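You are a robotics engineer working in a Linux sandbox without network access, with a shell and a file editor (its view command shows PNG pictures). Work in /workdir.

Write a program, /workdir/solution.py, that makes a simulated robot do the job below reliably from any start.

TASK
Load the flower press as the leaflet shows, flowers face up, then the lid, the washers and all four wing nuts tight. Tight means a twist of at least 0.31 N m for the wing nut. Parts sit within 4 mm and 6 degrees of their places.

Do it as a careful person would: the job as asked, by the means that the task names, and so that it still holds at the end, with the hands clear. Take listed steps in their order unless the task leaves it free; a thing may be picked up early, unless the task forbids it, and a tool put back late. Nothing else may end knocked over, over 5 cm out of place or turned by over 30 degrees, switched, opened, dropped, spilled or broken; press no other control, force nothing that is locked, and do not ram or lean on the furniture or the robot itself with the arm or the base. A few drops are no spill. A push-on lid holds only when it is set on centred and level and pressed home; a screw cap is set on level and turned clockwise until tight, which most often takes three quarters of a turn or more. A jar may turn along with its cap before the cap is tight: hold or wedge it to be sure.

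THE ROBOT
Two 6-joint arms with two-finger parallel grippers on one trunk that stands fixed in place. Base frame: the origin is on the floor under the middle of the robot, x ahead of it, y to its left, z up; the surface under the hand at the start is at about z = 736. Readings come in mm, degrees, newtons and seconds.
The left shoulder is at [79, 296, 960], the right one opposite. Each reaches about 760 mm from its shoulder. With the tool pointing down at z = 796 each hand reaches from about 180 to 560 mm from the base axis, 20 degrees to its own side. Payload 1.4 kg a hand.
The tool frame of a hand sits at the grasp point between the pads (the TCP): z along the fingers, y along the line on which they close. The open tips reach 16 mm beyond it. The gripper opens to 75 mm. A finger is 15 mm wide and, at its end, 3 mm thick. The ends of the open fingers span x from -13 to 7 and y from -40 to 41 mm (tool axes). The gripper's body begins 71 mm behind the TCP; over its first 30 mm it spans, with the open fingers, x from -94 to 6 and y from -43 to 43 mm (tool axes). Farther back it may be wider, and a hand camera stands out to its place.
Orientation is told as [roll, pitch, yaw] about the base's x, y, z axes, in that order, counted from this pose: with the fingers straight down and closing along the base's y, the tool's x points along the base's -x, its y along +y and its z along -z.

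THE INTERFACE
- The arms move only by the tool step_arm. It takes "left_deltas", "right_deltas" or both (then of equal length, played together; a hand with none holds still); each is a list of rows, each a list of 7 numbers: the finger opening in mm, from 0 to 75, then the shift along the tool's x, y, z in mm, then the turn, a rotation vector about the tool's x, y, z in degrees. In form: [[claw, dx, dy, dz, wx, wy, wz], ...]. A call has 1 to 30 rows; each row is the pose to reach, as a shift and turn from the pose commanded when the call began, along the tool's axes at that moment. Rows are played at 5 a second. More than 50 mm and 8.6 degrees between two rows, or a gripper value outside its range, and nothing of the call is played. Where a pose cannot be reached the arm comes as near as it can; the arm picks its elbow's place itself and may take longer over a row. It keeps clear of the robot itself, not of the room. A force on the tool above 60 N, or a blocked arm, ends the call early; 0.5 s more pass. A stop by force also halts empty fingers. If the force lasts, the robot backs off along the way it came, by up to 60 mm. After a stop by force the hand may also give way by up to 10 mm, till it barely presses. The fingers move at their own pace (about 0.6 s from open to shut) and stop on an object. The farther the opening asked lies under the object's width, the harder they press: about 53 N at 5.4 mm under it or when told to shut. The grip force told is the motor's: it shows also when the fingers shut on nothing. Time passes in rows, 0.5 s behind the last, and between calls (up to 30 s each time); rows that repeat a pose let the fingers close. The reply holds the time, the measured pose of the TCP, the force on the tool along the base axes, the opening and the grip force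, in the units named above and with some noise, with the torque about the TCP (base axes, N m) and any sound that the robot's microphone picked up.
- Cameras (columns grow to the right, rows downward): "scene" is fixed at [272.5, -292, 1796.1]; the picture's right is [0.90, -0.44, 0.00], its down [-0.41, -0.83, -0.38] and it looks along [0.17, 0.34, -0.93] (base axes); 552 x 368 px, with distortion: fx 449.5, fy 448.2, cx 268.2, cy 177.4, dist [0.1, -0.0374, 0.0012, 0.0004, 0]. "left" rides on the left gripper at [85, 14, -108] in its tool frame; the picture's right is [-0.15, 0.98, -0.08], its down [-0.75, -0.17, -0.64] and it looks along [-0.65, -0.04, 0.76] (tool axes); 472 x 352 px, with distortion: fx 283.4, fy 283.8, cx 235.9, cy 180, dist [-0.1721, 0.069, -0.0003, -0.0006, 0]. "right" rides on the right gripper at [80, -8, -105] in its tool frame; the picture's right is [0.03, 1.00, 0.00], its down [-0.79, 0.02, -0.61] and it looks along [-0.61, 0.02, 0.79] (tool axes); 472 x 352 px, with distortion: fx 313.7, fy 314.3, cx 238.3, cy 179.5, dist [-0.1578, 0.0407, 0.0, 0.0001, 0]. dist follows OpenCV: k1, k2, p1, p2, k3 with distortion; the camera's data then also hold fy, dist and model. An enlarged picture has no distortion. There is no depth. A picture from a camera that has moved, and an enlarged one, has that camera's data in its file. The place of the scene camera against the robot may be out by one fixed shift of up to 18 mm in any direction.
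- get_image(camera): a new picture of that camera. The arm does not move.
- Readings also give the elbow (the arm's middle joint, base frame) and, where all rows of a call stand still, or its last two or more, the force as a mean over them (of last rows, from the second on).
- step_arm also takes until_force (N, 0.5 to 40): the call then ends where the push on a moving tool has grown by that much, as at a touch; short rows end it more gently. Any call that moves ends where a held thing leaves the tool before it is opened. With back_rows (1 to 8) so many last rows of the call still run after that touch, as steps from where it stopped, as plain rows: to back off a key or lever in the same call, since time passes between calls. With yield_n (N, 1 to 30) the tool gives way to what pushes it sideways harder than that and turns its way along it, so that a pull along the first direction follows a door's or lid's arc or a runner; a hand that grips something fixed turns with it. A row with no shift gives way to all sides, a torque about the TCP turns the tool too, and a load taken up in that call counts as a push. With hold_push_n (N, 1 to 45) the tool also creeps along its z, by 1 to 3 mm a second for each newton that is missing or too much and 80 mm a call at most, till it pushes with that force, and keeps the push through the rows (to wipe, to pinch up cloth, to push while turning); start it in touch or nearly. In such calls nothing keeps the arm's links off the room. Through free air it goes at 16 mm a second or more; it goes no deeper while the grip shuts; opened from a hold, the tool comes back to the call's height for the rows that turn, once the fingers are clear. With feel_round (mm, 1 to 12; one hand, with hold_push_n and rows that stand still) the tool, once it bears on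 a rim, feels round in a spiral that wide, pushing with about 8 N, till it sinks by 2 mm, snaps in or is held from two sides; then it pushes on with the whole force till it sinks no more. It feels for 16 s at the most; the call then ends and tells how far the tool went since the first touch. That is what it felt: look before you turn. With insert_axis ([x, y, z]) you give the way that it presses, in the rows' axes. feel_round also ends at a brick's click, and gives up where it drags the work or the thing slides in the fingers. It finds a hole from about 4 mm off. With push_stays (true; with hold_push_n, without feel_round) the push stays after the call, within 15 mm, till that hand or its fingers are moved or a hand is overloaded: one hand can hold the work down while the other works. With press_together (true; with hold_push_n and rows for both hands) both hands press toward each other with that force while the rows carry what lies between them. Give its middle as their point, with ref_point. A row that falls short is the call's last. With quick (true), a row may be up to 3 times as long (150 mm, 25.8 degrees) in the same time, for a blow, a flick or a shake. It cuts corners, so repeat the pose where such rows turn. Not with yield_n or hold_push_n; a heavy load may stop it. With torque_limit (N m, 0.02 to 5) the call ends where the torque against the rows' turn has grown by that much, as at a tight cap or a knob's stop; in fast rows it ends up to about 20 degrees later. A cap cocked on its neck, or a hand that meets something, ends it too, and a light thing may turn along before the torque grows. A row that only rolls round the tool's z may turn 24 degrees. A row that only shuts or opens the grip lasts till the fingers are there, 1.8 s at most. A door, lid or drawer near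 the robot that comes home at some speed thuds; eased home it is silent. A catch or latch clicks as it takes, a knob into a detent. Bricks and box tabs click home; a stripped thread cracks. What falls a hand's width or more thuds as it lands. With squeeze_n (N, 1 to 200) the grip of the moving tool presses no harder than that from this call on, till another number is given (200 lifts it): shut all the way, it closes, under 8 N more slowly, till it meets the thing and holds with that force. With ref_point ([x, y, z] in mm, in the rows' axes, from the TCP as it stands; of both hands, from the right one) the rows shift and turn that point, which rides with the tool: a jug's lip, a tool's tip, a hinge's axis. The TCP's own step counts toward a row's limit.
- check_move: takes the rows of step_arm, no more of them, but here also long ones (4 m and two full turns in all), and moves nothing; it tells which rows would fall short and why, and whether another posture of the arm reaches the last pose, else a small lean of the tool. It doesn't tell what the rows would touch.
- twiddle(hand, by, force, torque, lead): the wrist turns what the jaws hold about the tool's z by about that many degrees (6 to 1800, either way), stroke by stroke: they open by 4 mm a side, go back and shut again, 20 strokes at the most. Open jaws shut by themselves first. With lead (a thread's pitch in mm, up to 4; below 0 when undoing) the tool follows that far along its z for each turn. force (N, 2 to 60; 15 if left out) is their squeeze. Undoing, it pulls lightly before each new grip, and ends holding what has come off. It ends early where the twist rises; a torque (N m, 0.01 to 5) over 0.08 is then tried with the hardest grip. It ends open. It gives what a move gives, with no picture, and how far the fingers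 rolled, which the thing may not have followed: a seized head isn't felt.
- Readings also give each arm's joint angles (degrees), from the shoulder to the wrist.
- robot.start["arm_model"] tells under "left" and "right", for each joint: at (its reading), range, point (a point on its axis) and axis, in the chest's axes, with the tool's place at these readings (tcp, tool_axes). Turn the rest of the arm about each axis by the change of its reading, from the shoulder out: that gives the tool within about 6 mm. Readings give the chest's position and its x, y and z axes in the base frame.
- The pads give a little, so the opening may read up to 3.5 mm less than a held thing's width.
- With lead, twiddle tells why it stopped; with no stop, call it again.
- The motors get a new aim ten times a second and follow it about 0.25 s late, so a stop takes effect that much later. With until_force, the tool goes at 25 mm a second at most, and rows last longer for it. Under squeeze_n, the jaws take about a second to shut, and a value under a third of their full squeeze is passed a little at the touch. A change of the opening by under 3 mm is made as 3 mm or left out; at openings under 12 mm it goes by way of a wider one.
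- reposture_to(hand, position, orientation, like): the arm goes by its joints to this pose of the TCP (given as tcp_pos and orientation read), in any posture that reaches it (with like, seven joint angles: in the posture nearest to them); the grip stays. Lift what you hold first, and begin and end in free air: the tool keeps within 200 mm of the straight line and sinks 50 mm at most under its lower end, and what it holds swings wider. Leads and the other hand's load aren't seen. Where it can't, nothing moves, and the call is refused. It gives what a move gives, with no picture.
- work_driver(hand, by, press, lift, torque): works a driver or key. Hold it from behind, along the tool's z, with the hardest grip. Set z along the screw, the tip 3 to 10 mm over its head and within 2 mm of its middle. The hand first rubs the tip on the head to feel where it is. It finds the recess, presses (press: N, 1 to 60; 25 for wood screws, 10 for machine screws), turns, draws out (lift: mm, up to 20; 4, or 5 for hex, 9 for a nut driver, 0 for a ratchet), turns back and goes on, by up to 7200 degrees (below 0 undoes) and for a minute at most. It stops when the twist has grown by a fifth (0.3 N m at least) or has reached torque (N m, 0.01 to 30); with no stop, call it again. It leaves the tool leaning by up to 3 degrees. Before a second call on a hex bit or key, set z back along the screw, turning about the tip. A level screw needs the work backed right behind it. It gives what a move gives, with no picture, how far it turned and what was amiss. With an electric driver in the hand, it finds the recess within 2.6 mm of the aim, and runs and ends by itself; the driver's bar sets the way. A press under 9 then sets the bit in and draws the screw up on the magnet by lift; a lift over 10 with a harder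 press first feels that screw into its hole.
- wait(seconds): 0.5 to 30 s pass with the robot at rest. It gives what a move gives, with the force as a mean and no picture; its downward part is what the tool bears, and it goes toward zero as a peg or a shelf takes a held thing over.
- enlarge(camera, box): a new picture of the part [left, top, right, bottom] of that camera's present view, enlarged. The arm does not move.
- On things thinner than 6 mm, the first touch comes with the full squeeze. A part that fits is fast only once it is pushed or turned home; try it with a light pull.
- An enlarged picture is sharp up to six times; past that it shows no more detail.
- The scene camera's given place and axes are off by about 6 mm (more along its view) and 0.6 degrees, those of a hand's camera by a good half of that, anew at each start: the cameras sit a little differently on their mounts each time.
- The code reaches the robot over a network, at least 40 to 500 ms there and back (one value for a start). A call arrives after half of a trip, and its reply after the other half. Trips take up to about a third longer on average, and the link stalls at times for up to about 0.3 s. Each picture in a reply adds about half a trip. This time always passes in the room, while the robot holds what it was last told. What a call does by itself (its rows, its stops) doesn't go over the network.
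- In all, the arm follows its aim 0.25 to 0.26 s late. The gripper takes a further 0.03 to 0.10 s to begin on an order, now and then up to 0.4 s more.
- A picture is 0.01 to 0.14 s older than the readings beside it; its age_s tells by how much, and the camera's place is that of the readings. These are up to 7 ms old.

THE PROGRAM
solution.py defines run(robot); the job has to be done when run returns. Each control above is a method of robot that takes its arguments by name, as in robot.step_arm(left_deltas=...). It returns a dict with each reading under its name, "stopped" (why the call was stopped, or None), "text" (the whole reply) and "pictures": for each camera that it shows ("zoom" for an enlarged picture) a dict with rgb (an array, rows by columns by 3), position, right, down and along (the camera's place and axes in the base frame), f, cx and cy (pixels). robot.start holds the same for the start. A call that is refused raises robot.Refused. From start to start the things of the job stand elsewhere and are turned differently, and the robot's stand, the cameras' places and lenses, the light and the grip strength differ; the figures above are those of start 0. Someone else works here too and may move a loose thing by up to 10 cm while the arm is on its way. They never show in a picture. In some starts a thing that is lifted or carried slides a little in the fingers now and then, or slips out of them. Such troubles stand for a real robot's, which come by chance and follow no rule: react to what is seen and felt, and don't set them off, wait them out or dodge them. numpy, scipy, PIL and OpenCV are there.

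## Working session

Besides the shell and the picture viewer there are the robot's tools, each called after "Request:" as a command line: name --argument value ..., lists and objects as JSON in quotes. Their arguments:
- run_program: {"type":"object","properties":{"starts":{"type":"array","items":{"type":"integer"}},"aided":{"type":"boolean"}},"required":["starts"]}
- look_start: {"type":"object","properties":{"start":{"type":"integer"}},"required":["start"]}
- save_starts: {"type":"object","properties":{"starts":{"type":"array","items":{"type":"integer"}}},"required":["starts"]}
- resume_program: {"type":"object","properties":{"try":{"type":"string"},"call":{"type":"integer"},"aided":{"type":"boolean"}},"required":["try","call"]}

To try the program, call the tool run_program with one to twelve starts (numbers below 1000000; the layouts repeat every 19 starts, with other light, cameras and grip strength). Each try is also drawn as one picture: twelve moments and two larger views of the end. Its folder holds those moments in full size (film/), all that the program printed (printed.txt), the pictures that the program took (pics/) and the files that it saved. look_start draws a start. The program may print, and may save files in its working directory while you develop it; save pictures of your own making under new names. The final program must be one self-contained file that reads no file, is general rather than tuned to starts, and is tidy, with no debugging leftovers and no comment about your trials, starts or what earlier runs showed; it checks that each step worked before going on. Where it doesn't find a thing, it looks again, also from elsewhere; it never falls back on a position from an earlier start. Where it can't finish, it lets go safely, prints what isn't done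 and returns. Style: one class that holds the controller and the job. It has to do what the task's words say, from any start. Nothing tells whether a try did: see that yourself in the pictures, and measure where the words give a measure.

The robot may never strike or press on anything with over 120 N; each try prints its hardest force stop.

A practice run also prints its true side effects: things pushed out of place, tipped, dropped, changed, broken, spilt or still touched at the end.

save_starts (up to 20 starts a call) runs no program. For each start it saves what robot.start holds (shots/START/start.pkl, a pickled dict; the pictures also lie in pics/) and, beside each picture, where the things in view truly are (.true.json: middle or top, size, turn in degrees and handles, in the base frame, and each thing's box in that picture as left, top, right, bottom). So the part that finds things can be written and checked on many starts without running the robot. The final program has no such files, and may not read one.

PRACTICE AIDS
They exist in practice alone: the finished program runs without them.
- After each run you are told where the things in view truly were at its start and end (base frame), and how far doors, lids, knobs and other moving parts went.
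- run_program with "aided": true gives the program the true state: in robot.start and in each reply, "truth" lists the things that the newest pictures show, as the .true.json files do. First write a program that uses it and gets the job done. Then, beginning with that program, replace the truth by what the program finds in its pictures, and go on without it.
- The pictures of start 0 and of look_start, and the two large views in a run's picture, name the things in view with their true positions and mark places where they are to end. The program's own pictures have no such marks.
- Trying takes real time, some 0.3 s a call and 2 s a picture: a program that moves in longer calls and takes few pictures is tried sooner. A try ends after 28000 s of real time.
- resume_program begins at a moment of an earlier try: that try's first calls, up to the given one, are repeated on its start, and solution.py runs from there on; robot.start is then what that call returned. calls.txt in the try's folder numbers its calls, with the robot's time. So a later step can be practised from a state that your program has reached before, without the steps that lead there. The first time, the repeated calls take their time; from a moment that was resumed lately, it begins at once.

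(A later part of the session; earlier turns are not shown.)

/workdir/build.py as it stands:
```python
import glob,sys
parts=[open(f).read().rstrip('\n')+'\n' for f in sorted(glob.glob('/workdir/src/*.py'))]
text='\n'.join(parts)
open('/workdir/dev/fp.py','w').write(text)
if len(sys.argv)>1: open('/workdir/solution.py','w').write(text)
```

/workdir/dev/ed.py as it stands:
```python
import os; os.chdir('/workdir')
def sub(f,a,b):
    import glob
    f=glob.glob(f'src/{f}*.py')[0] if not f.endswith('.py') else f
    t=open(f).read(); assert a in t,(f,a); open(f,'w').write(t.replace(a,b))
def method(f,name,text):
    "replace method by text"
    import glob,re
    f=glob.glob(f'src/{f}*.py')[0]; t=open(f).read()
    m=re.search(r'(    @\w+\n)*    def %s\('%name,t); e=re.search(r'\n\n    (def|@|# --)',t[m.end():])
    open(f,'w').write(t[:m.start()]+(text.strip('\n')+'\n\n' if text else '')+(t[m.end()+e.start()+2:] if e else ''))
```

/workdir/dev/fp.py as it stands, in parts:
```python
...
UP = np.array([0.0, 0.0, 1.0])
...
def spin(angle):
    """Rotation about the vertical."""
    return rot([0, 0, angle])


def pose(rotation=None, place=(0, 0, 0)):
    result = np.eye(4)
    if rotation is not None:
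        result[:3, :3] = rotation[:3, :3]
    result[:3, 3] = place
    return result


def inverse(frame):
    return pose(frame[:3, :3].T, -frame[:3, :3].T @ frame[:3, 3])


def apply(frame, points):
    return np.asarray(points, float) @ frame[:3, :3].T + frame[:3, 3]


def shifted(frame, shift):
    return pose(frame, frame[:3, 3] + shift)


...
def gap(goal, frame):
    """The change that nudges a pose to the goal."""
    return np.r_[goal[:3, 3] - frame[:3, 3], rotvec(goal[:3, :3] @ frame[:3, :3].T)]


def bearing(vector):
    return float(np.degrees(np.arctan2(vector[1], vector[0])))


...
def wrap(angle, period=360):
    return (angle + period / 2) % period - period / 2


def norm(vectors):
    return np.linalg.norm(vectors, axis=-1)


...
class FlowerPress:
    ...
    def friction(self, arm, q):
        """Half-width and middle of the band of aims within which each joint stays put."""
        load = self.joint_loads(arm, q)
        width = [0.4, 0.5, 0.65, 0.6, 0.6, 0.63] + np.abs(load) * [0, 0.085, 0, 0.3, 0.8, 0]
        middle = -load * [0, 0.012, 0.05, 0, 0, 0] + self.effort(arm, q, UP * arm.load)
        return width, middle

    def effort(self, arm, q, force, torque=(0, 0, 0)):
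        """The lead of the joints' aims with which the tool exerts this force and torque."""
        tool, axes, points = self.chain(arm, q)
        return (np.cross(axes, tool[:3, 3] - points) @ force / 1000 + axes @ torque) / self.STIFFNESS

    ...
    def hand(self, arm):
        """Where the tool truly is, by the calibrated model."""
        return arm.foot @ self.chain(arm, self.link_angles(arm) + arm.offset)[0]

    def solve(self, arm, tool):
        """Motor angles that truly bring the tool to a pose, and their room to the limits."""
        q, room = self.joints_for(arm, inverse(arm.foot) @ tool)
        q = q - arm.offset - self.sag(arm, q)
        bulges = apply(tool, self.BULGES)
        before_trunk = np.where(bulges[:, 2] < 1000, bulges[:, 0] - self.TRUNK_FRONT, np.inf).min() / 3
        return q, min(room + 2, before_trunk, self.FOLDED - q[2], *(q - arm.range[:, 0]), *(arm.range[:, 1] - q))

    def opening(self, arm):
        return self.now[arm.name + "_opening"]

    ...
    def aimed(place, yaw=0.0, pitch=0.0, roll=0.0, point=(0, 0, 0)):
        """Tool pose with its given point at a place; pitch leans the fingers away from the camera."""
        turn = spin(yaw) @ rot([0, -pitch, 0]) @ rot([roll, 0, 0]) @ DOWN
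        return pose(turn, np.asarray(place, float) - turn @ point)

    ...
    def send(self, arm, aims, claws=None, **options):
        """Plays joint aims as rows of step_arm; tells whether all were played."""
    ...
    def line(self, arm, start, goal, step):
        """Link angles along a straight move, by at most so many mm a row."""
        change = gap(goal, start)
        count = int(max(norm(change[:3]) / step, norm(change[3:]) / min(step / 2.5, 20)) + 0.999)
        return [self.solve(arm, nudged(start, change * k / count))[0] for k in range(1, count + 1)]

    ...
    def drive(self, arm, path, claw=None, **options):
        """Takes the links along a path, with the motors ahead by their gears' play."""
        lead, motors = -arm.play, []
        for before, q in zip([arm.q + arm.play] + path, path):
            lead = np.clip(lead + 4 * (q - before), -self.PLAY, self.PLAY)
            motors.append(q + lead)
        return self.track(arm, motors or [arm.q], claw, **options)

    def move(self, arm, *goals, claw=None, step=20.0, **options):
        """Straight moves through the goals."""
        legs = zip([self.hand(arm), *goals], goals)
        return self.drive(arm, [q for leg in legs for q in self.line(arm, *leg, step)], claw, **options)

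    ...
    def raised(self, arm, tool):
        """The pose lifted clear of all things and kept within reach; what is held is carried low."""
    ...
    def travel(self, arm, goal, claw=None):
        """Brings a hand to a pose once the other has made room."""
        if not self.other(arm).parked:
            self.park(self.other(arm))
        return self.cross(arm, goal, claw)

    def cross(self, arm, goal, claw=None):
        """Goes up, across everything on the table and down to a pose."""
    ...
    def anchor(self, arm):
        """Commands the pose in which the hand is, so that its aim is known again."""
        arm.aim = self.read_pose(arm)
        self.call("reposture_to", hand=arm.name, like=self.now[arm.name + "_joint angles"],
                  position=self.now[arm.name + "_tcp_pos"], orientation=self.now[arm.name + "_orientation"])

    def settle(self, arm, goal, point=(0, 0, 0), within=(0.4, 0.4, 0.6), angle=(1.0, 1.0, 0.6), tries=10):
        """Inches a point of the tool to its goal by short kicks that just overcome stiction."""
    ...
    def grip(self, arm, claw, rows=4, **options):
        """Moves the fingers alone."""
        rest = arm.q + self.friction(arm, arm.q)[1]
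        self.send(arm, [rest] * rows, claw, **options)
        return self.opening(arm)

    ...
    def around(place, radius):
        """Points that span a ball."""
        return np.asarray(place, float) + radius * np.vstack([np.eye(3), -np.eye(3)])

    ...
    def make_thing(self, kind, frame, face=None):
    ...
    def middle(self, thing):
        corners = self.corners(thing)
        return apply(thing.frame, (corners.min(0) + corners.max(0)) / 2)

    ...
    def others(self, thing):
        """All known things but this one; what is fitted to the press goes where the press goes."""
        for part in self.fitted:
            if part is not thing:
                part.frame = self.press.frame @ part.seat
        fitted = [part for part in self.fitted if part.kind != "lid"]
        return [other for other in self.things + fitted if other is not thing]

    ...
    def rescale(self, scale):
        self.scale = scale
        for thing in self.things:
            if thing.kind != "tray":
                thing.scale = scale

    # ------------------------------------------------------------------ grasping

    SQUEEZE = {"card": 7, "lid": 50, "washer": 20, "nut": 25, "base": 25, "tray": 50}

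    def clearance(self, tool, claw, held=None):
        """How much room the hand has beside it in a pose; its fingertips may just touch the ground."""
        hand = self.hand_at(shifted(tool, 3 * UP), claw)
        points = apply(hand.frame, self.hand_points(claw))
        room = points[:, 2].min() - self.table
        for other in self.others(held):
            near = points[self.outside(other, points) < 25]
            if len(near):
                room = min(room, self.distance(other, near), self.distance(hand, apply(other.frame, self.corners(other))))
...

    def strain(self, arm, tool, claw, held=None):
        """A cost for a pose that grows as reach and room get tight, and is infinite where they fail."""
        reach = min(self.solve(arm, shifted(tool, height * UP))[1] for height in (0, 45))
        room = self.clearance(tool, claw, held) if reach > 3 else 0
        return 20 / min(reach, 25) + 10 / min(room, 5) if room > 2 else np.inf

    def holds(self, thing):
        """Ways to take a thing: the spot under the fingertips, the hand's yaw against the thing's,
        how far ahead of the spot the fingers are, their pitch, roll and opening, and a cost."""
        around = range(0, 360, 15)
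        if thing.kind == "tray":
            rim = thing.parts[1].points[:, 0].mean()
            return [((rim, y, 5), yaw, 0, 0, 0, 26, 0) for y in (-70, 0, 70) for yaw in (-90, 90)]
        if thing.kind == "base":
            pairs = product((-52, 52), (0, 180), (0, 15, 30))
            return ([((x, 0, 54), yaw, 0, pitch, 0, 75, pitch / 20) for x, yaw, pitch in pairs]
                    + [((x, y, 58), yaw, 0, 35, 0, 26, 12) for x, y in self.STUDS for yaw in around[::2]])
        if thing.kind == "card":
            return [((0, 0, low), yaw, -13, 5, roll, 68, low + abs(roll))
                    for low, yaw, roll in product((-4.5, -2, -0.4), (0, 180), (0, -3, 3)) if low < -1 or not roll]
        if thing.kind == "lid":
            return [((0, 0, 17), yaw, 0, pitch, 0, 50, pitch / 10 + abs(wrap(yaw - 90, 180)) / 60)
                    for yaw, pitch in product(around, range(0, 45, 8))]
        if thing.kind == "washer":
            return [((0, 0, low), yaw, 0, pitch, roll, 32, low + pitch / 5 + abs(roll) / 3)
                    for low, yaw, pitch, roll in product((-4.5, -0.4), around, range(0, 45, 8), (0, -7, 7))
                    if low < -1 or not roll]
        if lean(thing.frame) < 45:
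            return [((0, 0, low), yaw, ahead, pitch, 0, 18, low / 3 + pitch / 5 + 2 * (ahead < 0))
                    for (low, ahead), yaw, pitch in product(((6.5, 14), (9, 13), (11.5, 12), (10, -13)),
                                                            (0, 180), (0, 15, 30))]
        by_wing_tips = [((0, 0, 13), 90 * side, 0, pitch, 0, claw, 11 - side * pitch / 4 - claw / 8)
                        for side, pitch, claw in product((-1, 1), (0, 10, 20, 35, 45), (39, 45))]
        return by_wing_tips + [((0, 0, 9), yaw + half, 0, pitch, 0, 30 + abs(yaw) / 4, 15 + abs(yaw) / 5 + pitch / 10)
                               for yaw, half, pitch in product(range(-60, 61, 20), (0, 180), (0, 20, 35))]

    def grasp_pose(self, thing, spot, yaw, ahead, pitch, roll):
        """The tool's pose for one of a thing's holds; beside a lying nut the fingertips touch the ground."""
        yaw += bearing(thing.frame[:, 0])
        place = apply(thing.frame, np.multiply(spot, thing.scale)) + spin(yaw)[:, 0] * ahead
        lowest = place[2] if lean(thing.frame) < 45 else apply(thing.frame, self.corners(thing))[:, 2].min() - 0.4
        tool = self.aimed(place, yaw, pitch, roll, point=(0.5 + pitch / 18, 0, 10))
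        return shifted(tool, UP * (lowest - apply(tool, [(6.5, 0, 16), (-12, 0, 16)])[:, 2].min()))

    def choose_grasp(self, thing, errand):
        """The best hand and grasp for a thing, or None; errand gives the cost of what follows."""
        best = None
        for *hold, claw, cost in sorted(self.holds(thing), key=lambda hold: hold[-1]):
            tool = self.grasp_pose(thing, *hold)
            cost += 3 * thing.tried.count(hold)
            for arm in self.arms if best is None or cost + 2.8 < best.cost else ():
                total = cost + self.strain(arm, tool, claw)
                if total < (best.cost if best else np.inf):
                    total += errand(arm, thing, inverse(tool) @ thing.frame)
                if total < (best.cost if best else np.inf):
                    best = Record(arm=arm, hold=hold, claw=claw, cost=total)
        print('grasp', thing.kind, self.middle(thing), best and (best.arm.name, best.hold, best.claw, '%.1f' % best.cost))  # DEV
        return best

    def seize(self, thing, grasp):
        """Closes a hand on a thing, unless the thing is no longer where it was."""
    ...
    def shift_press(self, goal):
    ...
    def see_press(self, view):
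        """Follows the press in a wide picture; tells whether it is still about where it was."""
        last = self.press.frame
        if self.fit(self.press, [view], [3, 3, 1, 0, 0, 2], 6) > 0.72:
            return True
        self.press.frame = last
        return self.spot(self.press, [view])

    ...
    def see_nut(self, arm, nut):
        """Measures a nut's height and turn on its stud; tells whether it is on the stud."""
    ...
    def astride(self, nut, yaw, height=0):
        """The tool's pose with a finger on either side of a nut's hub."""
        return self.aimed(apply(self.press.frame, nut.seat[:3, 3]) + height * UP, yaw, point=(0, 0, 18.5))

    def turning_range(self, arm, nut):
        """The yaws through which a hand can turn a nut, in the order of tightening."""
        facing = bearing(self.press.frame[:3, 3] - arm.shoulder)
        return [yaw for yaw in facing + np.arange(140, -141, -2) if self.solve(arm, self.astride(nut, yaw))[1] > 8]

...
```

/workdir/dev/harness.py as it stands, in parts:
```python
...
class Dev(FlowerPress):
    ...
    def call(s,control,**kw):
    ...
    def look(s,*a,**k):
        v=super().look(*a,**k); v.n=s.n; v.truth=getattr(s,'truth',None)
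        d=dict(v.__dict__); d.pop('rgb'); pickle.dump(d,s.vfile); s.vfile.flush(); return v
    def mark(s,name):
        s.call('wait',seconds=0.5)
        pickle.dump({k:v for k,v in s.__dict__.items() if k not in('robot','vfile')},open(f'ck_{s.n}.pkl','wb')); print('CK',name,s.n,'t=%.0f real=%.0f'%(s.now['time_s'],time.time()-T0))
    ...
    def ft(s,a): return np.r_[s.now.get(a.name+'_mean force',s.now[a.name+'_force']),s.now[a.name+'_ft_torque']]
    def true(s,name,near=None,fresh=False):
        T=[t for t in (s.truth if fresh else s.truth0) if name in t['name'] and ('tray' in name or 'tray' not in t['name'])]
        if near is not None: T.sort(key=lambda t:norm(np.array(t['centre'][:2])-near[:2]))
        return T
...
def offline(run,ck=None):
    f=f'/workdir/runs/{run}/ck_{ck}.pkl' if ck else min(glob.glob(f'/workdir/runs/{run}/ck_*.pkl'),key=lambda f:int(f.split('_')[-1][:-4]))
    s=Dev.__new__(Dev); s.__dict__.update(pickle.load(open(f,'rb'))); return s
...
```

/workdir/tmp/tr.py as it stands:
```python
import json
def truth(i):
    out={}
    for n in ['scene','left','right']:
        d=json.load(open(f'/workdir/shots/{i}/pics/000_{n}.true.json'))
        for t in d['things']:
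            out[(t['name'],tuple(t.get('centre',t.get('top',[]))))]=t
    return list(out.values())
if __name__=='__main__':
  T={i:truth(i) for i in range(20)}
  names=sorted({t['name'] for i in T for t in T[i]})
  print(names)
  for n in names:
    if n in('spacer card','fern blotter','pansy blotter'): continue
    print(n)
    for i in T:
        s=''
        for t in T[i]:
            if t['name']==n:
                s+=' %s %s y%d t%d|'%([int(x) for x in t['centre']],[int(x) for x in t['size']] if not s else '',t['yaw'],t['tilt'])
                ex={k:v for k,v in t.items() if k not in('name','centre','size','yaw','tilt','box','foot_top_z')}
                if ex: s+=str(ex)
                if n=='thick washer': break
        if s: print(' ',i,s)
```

```bash
cd /workdir && cat > tmp/a.py <<'E'
import sys; sys.path.insert(0,'tmp')
from tr import *
for i in range(19):
    T=truth(i)
    T=T.values() if isinstance(T,dict) else T
    print(i,[(int(t['centre'][0]),int(t['centre'][1]),int(t['centre'][2]),int(t['tilt']),int(t['yaw'])) for t in T if 'wing nut' in t['name']])
    print('     ',[(t['name'][:9],int(t['centre'][0]),int(t['centre'][1]),int(t['yaw'])) for t in T if any(k in t['name'] for k in ('tray','base','lid'))])
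E
python3 tmp/a.py
```

```text
0 [(404, -6, 742, 96, 14), (448, -288, 742, 96, 86), (386, -202, 741, 118, -60)]
      [('flower pr', 547, 99, 51), ('flower pr', 602, -122, -94)]
1 [(414, -185, 757, 0, -9), (413, -219, 757, 0, 76), (394, -299, 753, 0, -128), (474, -358, 757, 0, 167)]
      [('flower pr', 532, 10, 71), ('flower pr', 537, -191, -175), ('blotter t', 537, 258, -96)]
2 [(394, -76, 744, 96, 87), (390, -237, 748, 118, 158), (353, -148, 744, 118, -26), (406, -212, 751, 0, 140), (514, -179, 745, 0, -106)]
      [('flower pr', 502, 67, -108), ('flower pr', 539, -144, 139), ('wing nut ', 514, -179, -106)]
3 [(381, -16, 751, 0, -101), (326, -132, 751, 0, 116), (475, -233, 754, 0, -54), (497, -265, 754, 0, 54)]
      [('flower pr', 521, 100, 5), ('flower pr', 587, -119, 45), ('blotter t', 504, 379, -84)]
4 [(383, -85, 750, 96, 32), (355, -382, 750, 96, 25), (357, -229, 750, 96, -117), (413, -298, 757, 0, -174)]
      [('flower pr', 517, 9, 95), ('flower pr', 575, -191, -20)]
5 [(454, 87, 752, 0, -82), (478, -201, 756, 0, 68), (406, -181, 752, 0, 177)]
      [('flower pr', 514, 19, -158), ('flower pr', 640, -186, 98)]
6 [(352, 188, 751, 0, 27), (318, -256, 751, 0, 131), (392, -241, 755, 0, -50), (415, -282, 755, 0, -31)]
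      [('flower pr', 523, 34, 130), ('flower pr', 529, -264, 52)]
7 [(367, -112, 743, 0, -9), (352, -293, 743, 0, 158), (462, -236, 747, 0, 49)]
      [('flower pr', 550, -29, -172), ('flower pr', 625, -170, 116)]
8 [(475, -124, 757, 0, 111), (412, -264, 752, 0, 13), (439, -198, 752, 0, -54)]
      [('flower pr', 527, 5, -180), ('flower pr', 655, -147, -156)]
9 [(351, -30, 752, 0, -4), (413, -287, 752, 0, -100), (326, -179, 752, 0, 27), (476, -288, 756, 0, 51)]
      [('flower pr', 551, 95, -169), ('flower pr', 589, -135, 157)]
10 [(457, -170, 754, 0, 93), (482, -242, 751, 118, -167), (413, -314, 748, 96, 78), (494, -320, 754, 0, -58), (569, -230, 749, 0, -80)]
      [('flower pr', 528, 14, 104), ('flower pr', 606, -173, -52), ('wing nut ', 569, -230, -80)]
11 [(435, -10, 758, 0, -112), (469, -234, 754, 0, 81), (328, -192, 754, 0, 24)]
      [('flower pr', 498, 190, -157), ('flower pr', 571, -53, 62)]
12 [(367, 35, 747, 0, 135), (394, -138, 747, 0, 43), (290, -215, 747, 0, 103), (438, -191, 751, 0, -21)]
      [('flower pr', 525, 169, 153), ('flower pr', 586, -76, -117)]
13 [(327, -93, 744, 96, -2), (280, -137, 744, 118, 35), (302, -249, 744, 118, 44), (415, -268, 750, 0, -94)]
      [('flower pr', 511, 89, 7), ('flower pr', 550, -118, -109)]
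14 [(433, -235, 745, 118, 56), (385, -386, 746, 96, -87), (458, -290, 745, 118, -124), (563, -378, 752, 0, -62)]
      [('flower pr', 491, -81, 169), ('flower pr', 636, -293, 15)]
15 [(363, -35, 743, 0, 131), (387, -292, 743, 0, -121), (475, -145, 747, 0, 52)]
      [('flower pr', 547, 93, -109), ('flower pr', 646, -157, -80)]
16 [(375, -44, 758, 0, -142), (388, -130, 758, 0, 94), (444, -94, 762, 0, 91)]
      [('flower pr', 545, 149, 101), ('flower pr', 622, -92, -179)]
17 [(357, -41, 754, 118, -90), (320, -260, 754, 96, -91), (356, -91, 754, 118, 123), (406, -159, 761, 0, -134)]
      [('flower pr', 513, 104, -160), ('flower pr', 560, -124, 34)]
18 [(354, -18, 755, 0, -144), (437, -102, 759, 0, 109), (422, -253, 755, 0, 177), (430, -188, 759, 0, 117)]
      [('flower pr', 517, 114, -98), ('flower pr', 563, -76, 59)]
```

```bash
cd /workdir
python3 - <<'E'
import sys; sys.path.insert(0,'/workdir/dev')
from ed import *
method('60','strain','''
    def strain(self, arm, tool, claw, held=None):
        """A cost for a pose that grows as reach and room get tight, and passes BARRED where they fail."""
        reach = min(self.solve(arm, shifted(tool, height * UP))[1] for height in (0, 45))
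        if reach < 3:
            return 2 * self.BARRED - reach
        room = self.clearance(tool, claw, held)
        return 20 / min(reach, 25) + (10 / min(room, 5) if room > 2 else self.BARRED + 10 - 5 * room)
''')
sub('60','''    SQUEEZE = {"card": 7, "lid": 50, "washer": 20, "nut": 25, "base": 25, "tray": 50}
''','''    SQUEEZE = {"card": 7, "lid": 50, "washer": 20, "nut": 25, "base": 25, "tray": 50}
    BARRED = 200.0
''')
method('60','choose_grasp','''
    def choose_grasp(self, thing, errand):
        """The best hand and grasp for a thing, or None; errand gives the cost of what follows."""
        best, least = None, self.BARRED
        for *hold, claw, cost in sorted(self.holds(thing), key=lambda hold: hold[-1]):
            tool = self.grasp_pose(thing, *hold)
            cost += 3 * thing.tried.count(hold)
            for arm in self.arms if cost + 2.8 < least else ():
                total = cost + self.strain(arm, tool, claw)
                if total < least:
                    total += errand(arm, thing, inverse(tool) @ thing.frame)
                if total < least:
                    best, least = Record(arm=arm, hold=hold, claw=claw), total
        print('grasp', thing.kind, self.middle(thing), best and (best.arm.name, best.hold, best.claw, '%.1f' % least))  # DEV
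        return best
''')
sub('60','''        if thing.kind == "base":
            pairs''','''        if thing.kind == "base" and any(part.kind == "lid" for part in self.fitted):
            return [((0, 0, 67), yaw, 0, pitch, 0, 45, pitch / 10) for yaw, pitch in product(around, (0, 20))]
        if thing.kind == "base":
            pairs''')
method('85','twist','''
    def twist(self, arm, nut, start, end, height, pace):
        """Link angles that turn the hand about a nut's stud, by at most so many degrees a row."""
        yaws = np.linspace(start, end, int(abs(end - start) / pace) + 2)[1:]
        return [self.solve(arm, self.astride(nut, yaw, height))[0] for yaw in yaws]

    def hand_yaw(self, arm):
        facing = bearing(self.press.frame[:3, 3] - arm.shoulder)
        return facing + wrap(bearing(-self.hand(arm)[:, 0]) - facing)

    def brace(self, arm):
        """Holds shut fingers beside an end of the press, so that it cannot turn along with a nut."""
        frame = self.press.frame @ pose(spin(90 - 90 * arm.side * np.sign(self.press.frame[1, 0])))
        place = apply(frame, np.array([60, -48, 56]) * self.scale - [0, 5, 0])
        goal = self.aimed(place, bearing(frame[:, 0]) - 12, -50, point=(7, 0, 16))
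        if norm(gap(goal, self.hand(arm))[:3]) > 15:
            self.travel(arm, shifted(goal, -12 * frame[:3, 1]), 0)
        if norm(gap(goal, self.hand(arm))[:3]) > 3:
            self.move(arm, goal, step=3)
            self.settle(arm, goal, within=1.5, angle=3, tries=2)
''')
E
python3 build.py
cat > tmp/a.py <<'E'
import sys; sys.path.insert(0,'dev')
from harness import *
s=offline('023_start0',1097)
print(s.scale,s.table,[(t.kind,s.middle(t)) for t in s.things]); print([(t.kind,t.seat[:3,3]/s.scale,len(t.parts)) for t in s.fitted]); print(len(s.press.parts), s.press.frame)
for x,y,yaw in [(350,0,100),(350,0,90),(350,0,110),(340,40,100),(370,-30,100),(330,0,100)]:
  s.press.frame=pose(spin(yaw),[x,y,s.table]); print(x,y,yaw)
  for arm in s.arms:
    frame = s.press.frame @ pose(spin(90 - 90 * arm.side * np.sign(s.press.frame[1, 0])))
    place = apply(frame, np.array([60, -48, 56]) * s.scale - [0, 5, 0])
    goal = s.aimed(place, bearing(frame[:, 0]) - 12, -50, point=(7, 0, 16))
    print('  ',arm.name,*s.solve(arm,goal),s.solve(arm,s.raised(arm,goal))[1],s.clearance(goal,0))
    for st in s.STUDS:
        n=s.make_thing('nut',None); n.seat=pose(None,np.r_[st,60]*s.scale)
        if (apply(s.press.frame,n.seat[:3,3])[1]-y)*arm.side>0:
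            Y=s.turning_range(arm,n); print('      ',st,Y[0]-Y[-1],len(Y))
E
python3 tmp/a.py; tail -5 runs/023_start0/log.txt | cut -c1-200; grep CK runs/023_start0/log.txt
```

```text
0.9952980825989459 736.2322850192584 [('tray', array([579.33, 371.67, 742.87])), ('tray', array([ 542.94, -133.9 ,  742.98])), ('base', array([341.29,   0.28, 775.82])), ('nut', array([ 316.79, -185.99,  742.8 ])), ('nut', array([ 312.64, -361.19,  743.05]))]
[('card', array([ 0.,  0., 18.]), 2), ('card', array([ 0.,  0., 22.]), 2), ('card', array([ 0.,  0., 26.]), 2), ('card', array([ 0.,  0., 30.]), 2), ('card', array([ 0.,  0., 34.]), 2), ('card', array([ 0.,  0., 38.]), 2), ('card', array([ 0.,  0., 42.]), 2), ('lid', array([ 0.  ,  0.  , 47.25]), 8), ('washer', array([52.31, 28.28, 56.  ]), 3), ('washer', array([-51.71, -29.26,  56.  ]), 3), ('washer', array([ 52.39, -30.04,  56.  ]), 3), ('washer', array([-51.69,  28.84,  56.  ]), 3), ('nut', array([52.53, 28.47, 65.24]), 4), ('nut', array([-51.32, -29.33,  65.34]), 4)]
20 [[  0.46  -0.89  -0.   341.29]
 [  0.89   0.46  -0.     0.28]
 [  0.    -0.     1.   735.68]
 [  0.     0.     0.     1.  ]]
350 0 100
   left [ 10.24  41.96 119.52   8.52  40.45 104.62] 13.375412979961268 13.403218013150209 2.6124245818521743
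       [52.1  29.05] 230.0 116
       [ 52.1  -29.05] 230.0 116
   right [ 13.04  33.05 145.18 -15.51  40.52 110.57] 5.995618970173808 6.036469577580206 2.612424581852231
       [-52.1  -29.05] 228.0 115
       [-52.1   29.05] 230.0 116
350 0 90
   left [ 10.92  49.23 102.81  29.26  39.78  90.21] 27.788544523671646 27.815108685511717 2.612424581852288
       [52.1  29.05] 232.0 117
       [ 52.1  -29.05] 228.0 115
   right [ 18.81  32.71 157.26 -41.42  47.21 130.6 ] -14.030777352264892 -13.941001012614748 2.612424581852288
       [-52.1  -29.05] 228.0 115
       [-52.1   29.05] 230.0 116
350 0 110
   left [ 10.8   36.6  134.51 -12.55  43.26 119.87] -1.8699477335623556 -1.8403488899311355 2.612424581852231
       [52.1  29.05] 230.0 116
       [ 52.1  -29.05] 230.0 116
   right [ 10.13  37.59 130.53   9.33  38.11  91.28] 25.289101405160366 25.30117132916797 2.6124245818521743
       [-52.1  -29.05] 228.0 115
       [-52.1   29.05] 228.0 115
340 40 100
   left [  3.66  41.21 120.85  15.83  39.84  94.47] 23.530273851649895 23.546554284220434 2.6124245818521743
       [52.1  29.05] 232.0 117
       [ 52.1  -29.05] 230.0 116
   right [ 22.44  33.76 146.86 -27.03  43.97 123.14] -6.576370241982971 -6.462628585249746 2.6124245818521743
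       [-52.1  -29.05] 228.0 115
       [-52.1   29.05] 228.0 115
370 -30 100
   left [ 14.3   44.66 113.81   6.92  41.27 110.68] 7.3242041712138075 7.356056417544721 2.6124245818521743
       [52.1  29.05] 230.0 116
       [ 52.1  -29.05] 230.0 116
   right [  5.65  34.44 139.22  -2.73  38.87  99.7 ] 16.862185957943936 16.831477304644878 2.612424581852231
       [-52.1  -29.05] 228.0 115
       [-52.1   29.05] 230.0 116
330 0 100
   left [ 10.87  39.6  125.14   4.56  40.56 105.57] 12.431877854535202 12.4624935754195 2.6124245818521743
       [52.1  29.05] 194.0 98
       [ 52.1  -29.05] 232.0 117
   right [ 14.25  31.72 150.18 -20.42  40.88 112.26] 4.304098009483241 4.36010810899198 2.612424581852231
       [-52.1  -29.05] 230.0 116
       [-52.1   29.05] 230.0 116
  File "/workdir/dev/harness.py", line 17, in call
    if time.time()-T0>Dev.budget: Dev.budget=1e9; raise KeyError('dev budget')
                                                  ^^^^^^^^^^^^^^^^^^^^^^^^^^^^
KeyError: 'dev budget'
CK fail 1243 t=1690 real=904
CK washer 685 t=947 real=109
CK washer 722 t=990 real=169
CK washer 782 t=1057 real=287
CK washer 823 t=1104 real=356
CK nut 939 t=1258 real=514
CK nut 1097 t=1479 real=727
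CK fail 1243 t=1690 real=904
```

```bash
cd /workdir && python3 - <<'E'
import sys; sys.path.insert(0,'/workdir/dev')
from ed import *
sub('85','''        goal = self.aimed(place, bearing(frame[:, 0]) - 12, -50, point=(7, 0, 16))
''','''        slant = np.clip(wrap(78 * arm.side - bearing(frame[:, 0])), -45, -3)
        goal = self.aimed(place, bearing(frame[:, 0]) + slant, -50, point=(7, 0, 16))
''')
E
python3 build.py
cat > solution.py <<'E'
import sys; sys.path.insert(0,'/workdir/dev')
from harness import *
def run(robot):
    sys.stdout=open('log.txt','w',buffering=1); Dev.budget=500
    s=Dev(robot,resume='023_start0/ck_1097.pkl')
    def T():
        try:
            t=s.true('wing nut',nut.frame[:3,3],True)[0]; l=s.true('lid',None,True)[0]; print('   T',t['foot_top_z'],t['yaw'],t['tilt'],'lid',l['centre'],l['yaw'],l['tilt'])
        except Exception as e: print('   T?',e)
    try:
        s.press.tried=[]
        s.shift_press(pose(spin(108),[355,-10,s.table])); s.mark('turned'); print(s.press.frame)
        nut=s.fitted[-1]; s.others(None); arm=s.right; s.brace(s.left); print('braced',s.ft(s.left))
        for k in range(15):
            Y=s.turning_range(arm,nut)
            w=bearing((s.press.frame@nut.seat)[:,0]); a=Y[0]-(Y[0]-w)%180
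            if k==0: s.cross(arm,s.astride(nut,a,10),42); s.call('get_image',camera='scene'); s.look(None,s.around(s.press.frame[:3,3]+100*UP,200))
            else: s.drive(arm,s.line(arm,s.hand(arm),s.astride(nut,s.hand_yaw(arm),10),10)+s.twist(arm,nut,s.hand_yaw(arm),a,10,20))
            s.see_press(s.look(arm)); s.see_nut(arm,nut); T(); s.brace(s.left)
            a+=wrap(bearing(nut.frame[:,0])-a,180); e=max(a-180,Y[-1]+15)
            s.move(arm,s.astride(nut,a),step=4); s.settle(arm,s.astride(nut,a),(0,0,14),0.8,2,3)
            print('stroke',k,'%.0f %.0f'%(a,e),s.grip(arm,0,squeeze_n=50),s.ft(arm),s.n); ok=s.drive(arm,s.twist(arm,nut,a,e,0,7),dwell=1,torque_limit=0.12)
            print('  ',ok,s.opening(arm),s.ft(arm),s.ft(s.left),gap(s.astride(nut,e),s.hand(arm)))
            nut.seat=nut.seat@pose(spin(s.hand_yaw(arm)-a))
            if not ok: s.look(arm); T(); s.mark('stop')
            if not ok and k>7: break
            s.grip(arm,42,2)
        s.mark('end')
    except Exception: traceback.print_exc(file=sys.stdout); s.mark('fail')
E
```

```text
(no output)
```

Request:
resume_program --try "023_start0" --call 1097 --aided true

```text
start 0: the program ran to its end; ended at 1722 s after 127 calls; force stops 0; side effects: fp nut3 is still touched; picture: runs/025_start0/film.png
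truly, at the start (base frame, mm): flower press base middle [547.0, 99.0, 772.0], turned 51.0 degrees; spacer card middle [609.0, 291.0, 751.0], turned -102.0 degrees; daisy blotter middle [679.0, 271.0, 751.0], turned 69.0 degrees; spacer card middle [457.0, 327.0, 751.0], turned 71.0 degrees; pansy blotter middle [636.0, 433.0, 751.0], turned -86.0 degrees; spacer card middle [560.0, 447.0, 751.0], turned 87.0 degrees; fern blotter middle [717.0, 417.0, 751.0], turned 83.0 degrees; spacer card middle [535.0, 310.0, 751.0], turned -102.0 degrees; flower press lid middle [602.0, -122.0, 767.0], turned -94.0 degrees; thick washer middle [534.0, -56.0, 752.0], turned -92.0 degrees; thick washer middle [532.0, -107.0, 752.0], turned 79.0 degrees; thick washer middle [529.0, -166.0, 752.0], turned -96.0 degrees; thick washer middle [525.0, -224.0, 752.0], turned -68.0 degrees; wing nut middle [404.0, -6.0, 742.0], turned 14.0 degrees; wing nut middle [448.0, -288.0, 742.0], turned 86.0 degrees; wing nut middle [386.0, -202.0, 741.0], turned -60.0 degrees
truly, at the end (base frame, mm): flower press base middle [358.0, -13.0, 772.0], turned 104.0 degrees; flower press lid middle [358.0, -13.0, 800.0], turned -75.0 degrees; thick washer middle [343.0, -70.0, 793.0], turned 12.0 degrees; thick washer middle [399.0, -56.0, 793.0], turned 7.0 degrees; wing nut middle [316.0, -188.0, 742.0], turned -61.0 degrees; wing nut middle [399.0, -56.0, 805.0], turned 122.0 degrees; wing nut tray middle [544.0, -139.0, 743.0], turned -93.0 degrees; blotter tray middle [581.0, 368.0, 742.0], turned -104.0 degrees; leaflet middle [838.0, 44.0, 868.0], turned -92.0 degrees
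```

```bash
cd /workdir; cut -c1-260 runs/025_start0/log.txt; ls runs/025_start0/pics | head -30
```

```text
grasp base [341.29   0.28 775.82] ('left', [(0, 0, 67), 180, 0, 0, 0], 45, '2.8')
   spot base 0.25 0.91 [343.35  -0.71 776.5 ] 63 0
   settled [-0.3   0.15 -0.13  0.05  0.23  0.01] [ 52.64  42.02  84.03  53.49  90.08 -62.61]
   settled [-0.62 -0.   -0.14  0.05  0.23 -0.05] [ 52.64  42.02  84.03  53.49  90.08 -62.61]
  seized 24.9 [ 0.23  0.19  0.15 -0.04 -0.23  0.06]
   spot base 0.45 0.90 [355.02  -8.8  776.07] 105 0
CK turned 1118 t=1522 real=95
[[ -0.26  -0.97  -0.   355.02]
 [  0.97  -0.26   0.    -8.8 ]
 [ -0.    -0.     1.   735.94]
 [  0.     0.     0.     1.  ]]
braced [-0.8  -0.2  -0.2   0.04  0.02  0.01]
   nut 0.95 0.96 [-52.24 -28.56  64.84] 43.5 press [355.54  -8.53 736.06] 104.9
   T [800.0, 818.0] -32.0 0 lid [354.0, -11.0, 799.0] -75.0 0
stroke 0 -32 -64 13.4 [-1.69 -1.12 -0.23 -0.02  0.07 -0.02] 1132
   True 13.4 [1.9  0.7  0.1  0.17 0.01 0.06] [-0.2   0.3  -0.7  -0.04  0.01  0.03] [ 0.77  1.    0.94  0.75 -0.21 -1.02]
   nut 0.93 0.97 [-51.67 -28.26  64.56] 12.8 press [354.41  -9.17 735.68] 104.3
   T [800.0, 818.0] -64.0 0 lid [354.0, -12.0, 799.0] -76.0 0
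stroke 1 117 -63 13.2 [ 0.27 -0.18 -0.02 -0.03  0.04 -0.02] 1140
  [1141 step_arm] ['stopped in row 5 (right hand): the torque grew by the amount asked; the commanded pose is now the measured one']
   False 13.2 [-0.9  -1.1   0.6   0.08 -0.11  0.09] [-0.7  -0.3   0.1  -0.01  0.01 -0.01] [  -0.27   -1.7     0.39   -0.64   -0.14 -171.46]
   T [800.0, 818.0] -73.0 0 lid [355.0, -12.0, 799.0] -76.0 0
CK stop 1144 t=1561 real=149
   nut 0.93 0.97 [-51.56 -28.57  64.45] 3.5 press [352.72  -8.5  735.51] 104.6
   T [800.0, 818.0] -73.0 0 lid [354.0, -12.0, 799.0] -76.0 0
stroke 2 108 -64 13.4 [ 0.28  0.46  0.19 -0.1   0.07 -0.04] 1153
  [1154 step_arm] ['stopped in row 9 (right hand): the torque grew by the amount asked; the commanded pose is now the measured one']
   False 13.4 [-0.3   0.3  -0.8  -0.08  0.03  0.02] [ 1.4  -0.9  -0.1   0.01  0.    0.02] [   0.61    0.5     0.53   -0.43    0.02 -124.63]
   T [800.0, 818.0] -122.0 0 lid [353.0, -13.0, 799.0] -77.0 0
CK stop 1157 t=1577 real=179
   nut 0.94 0.97 [-51.52 -29.19  64.37] -44.1 press [352.98  -9.47 735.75] 103.3
   T [800.0, 817.0] -122.0 0 lid [353.0, -13.0, 799.0] -77.0 0
stroke 3 59 -64 13.2 [ 1.01  0.36  0.06 -0.01  0.06 -0.01] 1164
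   True 13.2 [ 3.    0.5  -0.2   0.1  -0.04  0.06] [0.6  0.   0.1  0.03 0.02 0.04] [-1.3   0.24  0.28  0.08  0.13 -0.36]
   nut 0.94 0.94 [-51.62 -28.43  64.  ] -168.9 press [354.49 -10.64 735.48] 104.1
   T [799.0, 817.0] 115.0 0 lid [354.0, -13.0, 799.0] -76.0 0
stroke 4 115 -64 13.2 [ 0.02 -0.17 -0.1  -0.04 -0.05  0.02] 1172
   True 13.2 [-1.1   0.1  -1.5   0.06 -0.13  0.08] [ 0.4   0.4  -0.3   0.02  0.02 -0.01] [-0.12 -0.47  0.17 -0.14  0.12 -0.83]
   nut 0.93 0.93 [-51.56 -28.2   63.5 ] 12.7 press [354.56 -10.63 735.35] 104.1
   T [799.0, 817.0] -64.0 0 lid [355.0, -13.0, 799.0] -76.0 0
stroke 5 117 -63 13.2 [-2.7  -2.51  0.07  0.03 -0.1   0.  ] 1182
   True 13.2 [ 0.1   0.3   0.8   0.13 -0.14  0.07] [ 0.7  -0.8   0.6  -0.01 -0.02  0.03] [-0.35 -0.24 -0.19 -0.16  0.15 -0.67]
   nut 0.92 0.96 [-51.67 -28.05  63.01] -167.1 press [355.03 -10.57 735.44] 104.2
   T [798.0, 816.0] 117.0 0 lid [355.0, -13.0, 799.0] -76.0 0
stroke 6 117 -63 13.2 [ 0.2   0.05 -0.05  0.   -0.02  0.01] 1192
   True 13.2 [ 2.1   0.4   1.4   0.12 -0.11  0.06] [ 1.1  -0.6  -0.5  -0.02 -0.03  0.01] [-0.86 -0.26  0.08  0.02  0.25 -0.9 ]
   nut 0.94 0.97 [-51.63 -28.37  62.39] 13.7 press [355.27 -10.38 735.39] 104.4
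   T [798.0, 816.0] -62.0 0 lid [355.0, -13.0, 799.0] -76.0 0
stroke 7 118 -62 13.4 [ 0.96  0.36  0.14 -0.02  0.07  0.01] 1200
   True 13.4 [ 0.2  -0.1  -1.8   0.19 -0.12  0.05] [-1.    0.8  -0.7  -0.03  0.02  0.01] [-0.84 -0.69  0.66  0.06 -0.07 -0.98]
   nut 0.95 0.96 [-51.99 -28.12  61.99] -165.5 press [356.11 -10.78 736.  ] 104.8
   T [797.0, 815.0] 119.0 0 lid [356.0, -13.0, 800.0] -75.0 0
stroke 8 119 -61 13.2 [-0.19  0.02  0.08 -0.04  0.06 -0.03] 1207
   True 13.2 [ 2.8   1.7  -1.9  -0.02  0.11  0.03] [-0.7  -0.4   1.5  -0.02  0.   -0.03] [-0.05 -0.27  1.17  0.17 -0.23 -0.21]
   nut 0.95 0.97 [-52.04 -28.12  61.6 ] 15.3 press [356.3  -10.74 735.96] 104.3
   T [797.0, 815.0] -60.0 0 lid [357.0, -13.0, 800.0] -76.0 0
stroke 9 120 -60 13.4 [-0.69 -0.32  0.   -0.03  0.01  0.  ] 1215
   True 13.4 [-0.9   0.   -1.3   0.11 -0.08  0.01] [-2.9  -0.1   0.1  -0.03 -0.05 -0.03] [-0.94 -0.74  1.59 -0.02 -0.07 -0.69]
   nut 0.93 0.97 [-52.07 -28.24  61.19] -163.5 press [357.71 -10.85 735.86] 104.6
   T [796.0, 814.0] 122.0 0 lid [358.0, -14.0, 800.0] -75.0 0
stroke 10 121 -59 13.2 [1.08 0.88 0.6  0.06 0.02 0.01] 1223
Traceback (most recent call last):
  File "solution.py", line 22, in run
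    print('stroke',k,'%.0f %.0f'%(a,e),s.grip(arm,0,squeeze_n=50),s.ft(arm),s.n); ok=s.drive(arm,s.twist(arm,nut,a,e,0,7),dwell=1,torque_limit=0.12)
                                                                                     ~~~~~~~^^^^^^^^^^^^^^^^^^^^^^^^^^^^^^^^^^^^^^^^^^^^^^^^^^^^^^^^
  File "/workdir/dev/fp.py", line 333, in drive
    return self.track(arm, motors or [arm.q], claw, **options)
           ~~~~~~~~~~^^^^^^^^^^^^^^^^^^^^^^^^^^^^^^^^^^^^^^^^^
  File "/workdir/dev/fp.py", line 305, in track
    if not self.send(arm, aims, claw, **options):
           ~~~~~~~~~^^^^^^^^^^^^^^^^^^^^^^^^^^^^
  File "/workdir/dev/fp.py", line 288, in send
    reply = self.call("step_arm", **{arm.name + "_deltas": deltas}, **options)
  File "/workdir/dev/harness.py", line 17, in call
    if time.time()-T0>Dev.budget: Dev.budget=1e9; raise KeyError('dev budget')
                                                  ^^^^^^^^^^^^^^^^^^^^^^^^^^^^
KeyError: 'dev budget'
CK fail 1225 t=1722 real=504
1166_zoom.json
1166_zoom.png
1168_zoom.json
1168_zoom.png
1173_zoom.json
1173_zoom.png
1175_zoom.json
1175_zoom.png
1181_zoom.json
1181_zoom.png
1183_zoom.json
1183_zoom.png
1190_scene.json
1190_scene.png
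1191_zoom.json
1191_zoom.png
1192_zoom.json
1192_zoom.png
1193_zoom.json
1193_zoom.png
1202_zoom.json
1202_zoom.png
1203_zoom.json
1203_zoom.png
1209_zoom.json
1209_zoom.png
1213_zoom.json
1213_zoom.png
1214_zoom.json
1214_zoom.png
```

View /workdir/runs/025_start0/film.png

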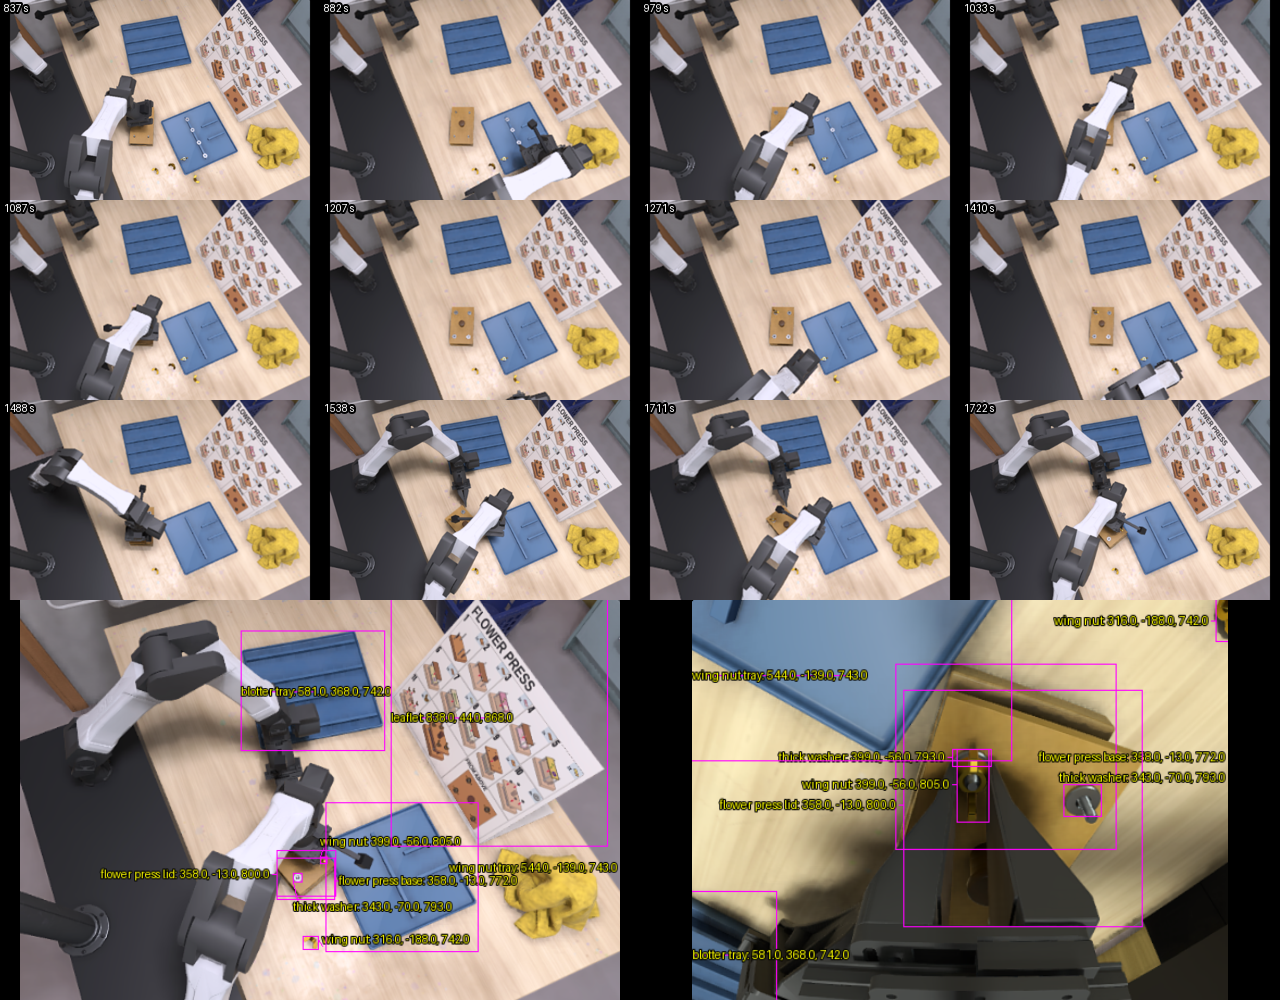

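```bash
cd /workdir && cat > solution.py <<'E'
import sys; sys.path.insert(0,'/workdir/dev')
from harness import *
def run(robot):
    sys.stdout=open('log.txt','w',buffering=1); Dev.budget=500
    s=Dev(robot,resume='025_start0/ck_1225.pkl')
    def T():
        try:
            t=s.true('wing nut',nut.frame[:3,3],True)[0]; l=s.true('lid',None,True)[0]; print('   T',t['foot_top_z'],t['yaw'],t['tilt'],'lid',l['centre'],l['yaw'],l['tilt'],'rel',wrap(t['yaw']-s.true('base',None,True)[0]['yaw']))
        except Exception as e: print('   T?',e)
    try:
        nut=s.fitted[-1]; s.others(None); arm=s.right; s.anchor(arm); s.grip(arm,42,2)
        for k in range(15):
            Y=s.turning_range(arm,nut)
            w=bearing((s.press.frame@nut.seat)[:,0]); a=Y[0]-(Y[0]-w)%180
            s.drive(arm,s.line(arm,s.hand(arm),s.astride(nut,s.hand_yaw(arm),10),10)+s.twist(arm,nut,s.hand_yaw(arm),a,10,20))
            s.see_press(s.look(arm)); s.see_nut(arm,nut); T(); s.brace(s.left)
            a+=wrap(bearing(nut.frame[:,0])-a,180); e=max(a-180,Y[-1]+15)
            s.move(arm,s.astride(nut,a),step=4); s.settle(arm,s.astride(nut,a),(0,0,14),0.8,2,3)
            print('stroke',k,'%.0f %.0f'%(a,e),s.grip(arm,0,squeeze_n=200),s.ft(arm),s.n); ok=s.drive(arm,s.twist(arm,nut,a,e,0,7),dwell=1,torque_limit=0.15)
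            print('  ',ok,s.opening(arm),s.ft(arm),s.ft(s.left),gap(s.astride(nut,e),s.hand(arm)))
            nut.seat=nut.seat@pose(spin(s.hand_yaw(arm)-a))
            if not ok: s.look(arm); T(); s.mark('stop')
            if not ok and nut.seat[2,3]/s.scale<59.8 and s.hand_yaw(arm)-Y[-1]>45: break
            s.grip(arm,42,2)
        for tq in np.arange(0.1,2.01,0.1):
          for rep in range(3):
            q0=arm.q.copy()
            F=s.press.frame[:3,1]*-tq/0.122
            lead=s.effort(arm,arm.q,F,-tq*UP); wd,mid=s.friction(arm,arm.q); lead[5]+=wd[5]*np.sign(lead[5])
            s.send(arm,[arm.q+mid+lead]*3); print('tq %.1f'%tq,lead,'dq',arm.q-q0,'yaw %.1f'%s.hand_yaw(arm),s.hand(arm)[:3,3],s.opening(arm),s.ft(arm),s.ft(s.left)[:3],s.hand(s.left)[:3,3])
            if abs(arm.q-q0)[5]<0.5: break
          s.look(arm); T()
          if s.hand_yaw(arm)<Y[-1]: break
        s.send(arm,[arm.q+mid]*3); s.grip(arm,42,2); s.look(arm); T()
        s.mark('end')
    except Exception: traceback.print_exc(file=sys.stdout); s.mark('fail')
E
```

```text
(no output)
```

Request:
resume_program --try "025_start0" --call 1225 --aided true

```text
refused: call: 1 to 1224 in that try
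```

Request:
resume_program --try "025_start0" --call 1224 --aided true

```text
start 0: the program ran to its end; ended at 1860 s after 100 calls; force stops 0; side effects: none; picture: runs/026_start0/film.png
truly, at the start (base frame, mm): flower press base middle [547.0, 99.0, 772.0], turned 51.0 degrees; spacer card middle [609.0, 291.0, 751.0], turned -102.0 degrees; daisy blotter middle [679.0, 271.0, 751.0], turned 69.0 degrees; spacer card middle [457.0, 327.0, 751.0], turned 71.0 degrees; pansy blotter middle [636.0, 433.0, 751.0], turned -86.0 degrees; spacer card middle [560.0, 447.0, 751.0], turned 87.0 degrees; fern blotter middle [717.0, 417.0, 751.0], turned 83.0 degrees; spacer card middle [535.0, 310.0, 751.0], turned -102.0 degrees; flower press lid middle [602.0, -122.0, 767.0], turned -94.0 degrees; thick washer middle [534.0, -56.0, 752.0], turned -92.0 degrees; thick washer middle [532.0, -107.0, 752.0], turned 79.0 degrees; thick washer middle [529.0, -166.0, 752.0], turned -96.0 degrees; thick washer middle [525.0, -224.0, 752.0], turned -68.0 degrees; wing nut middle [404.0, -6.0, 742.0], turned 14.0 degrees; wing nut middle [448.0, -288.0, 742.0], turned 86.0 degrees; wing nut middle [386.0, -202.0, 741.0], turned -60.0 degrees
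truly, at the end (base frame, mm): flower press base middle [360.0, -6.0, 772.0], turned 106.0 degrees; flower press lid middle [361.0, -6.0, 800.0], turned -74.0 degrees; thick washer middle [347.0, -64.0, 793.0], turned 12.0 degrees; thick washer middle [373.0, 51.0, 793.0], turned -173.0 degrees; thick washer middle [402.0, -47.0, 793.0], turned 8.0 degrees; wing nut middle [316.0, -188.0, 742.0], turned -61.0 degrees; wing nut middle [318.0, 35.0, 809.0], turned -14.0 degrees; wing nut middle [402.0, -48.0, 803.0], turned 105.0 degrees; wing nut tray middle [549.0, -139.0, 743.0], turned -94.0 degrees; blotter tray middle [581.0, 368.0, 742.0], turned -104.0 degrees; leaflet middle [838.0, 44.0, 868.0], turned -92.0 degrees
```

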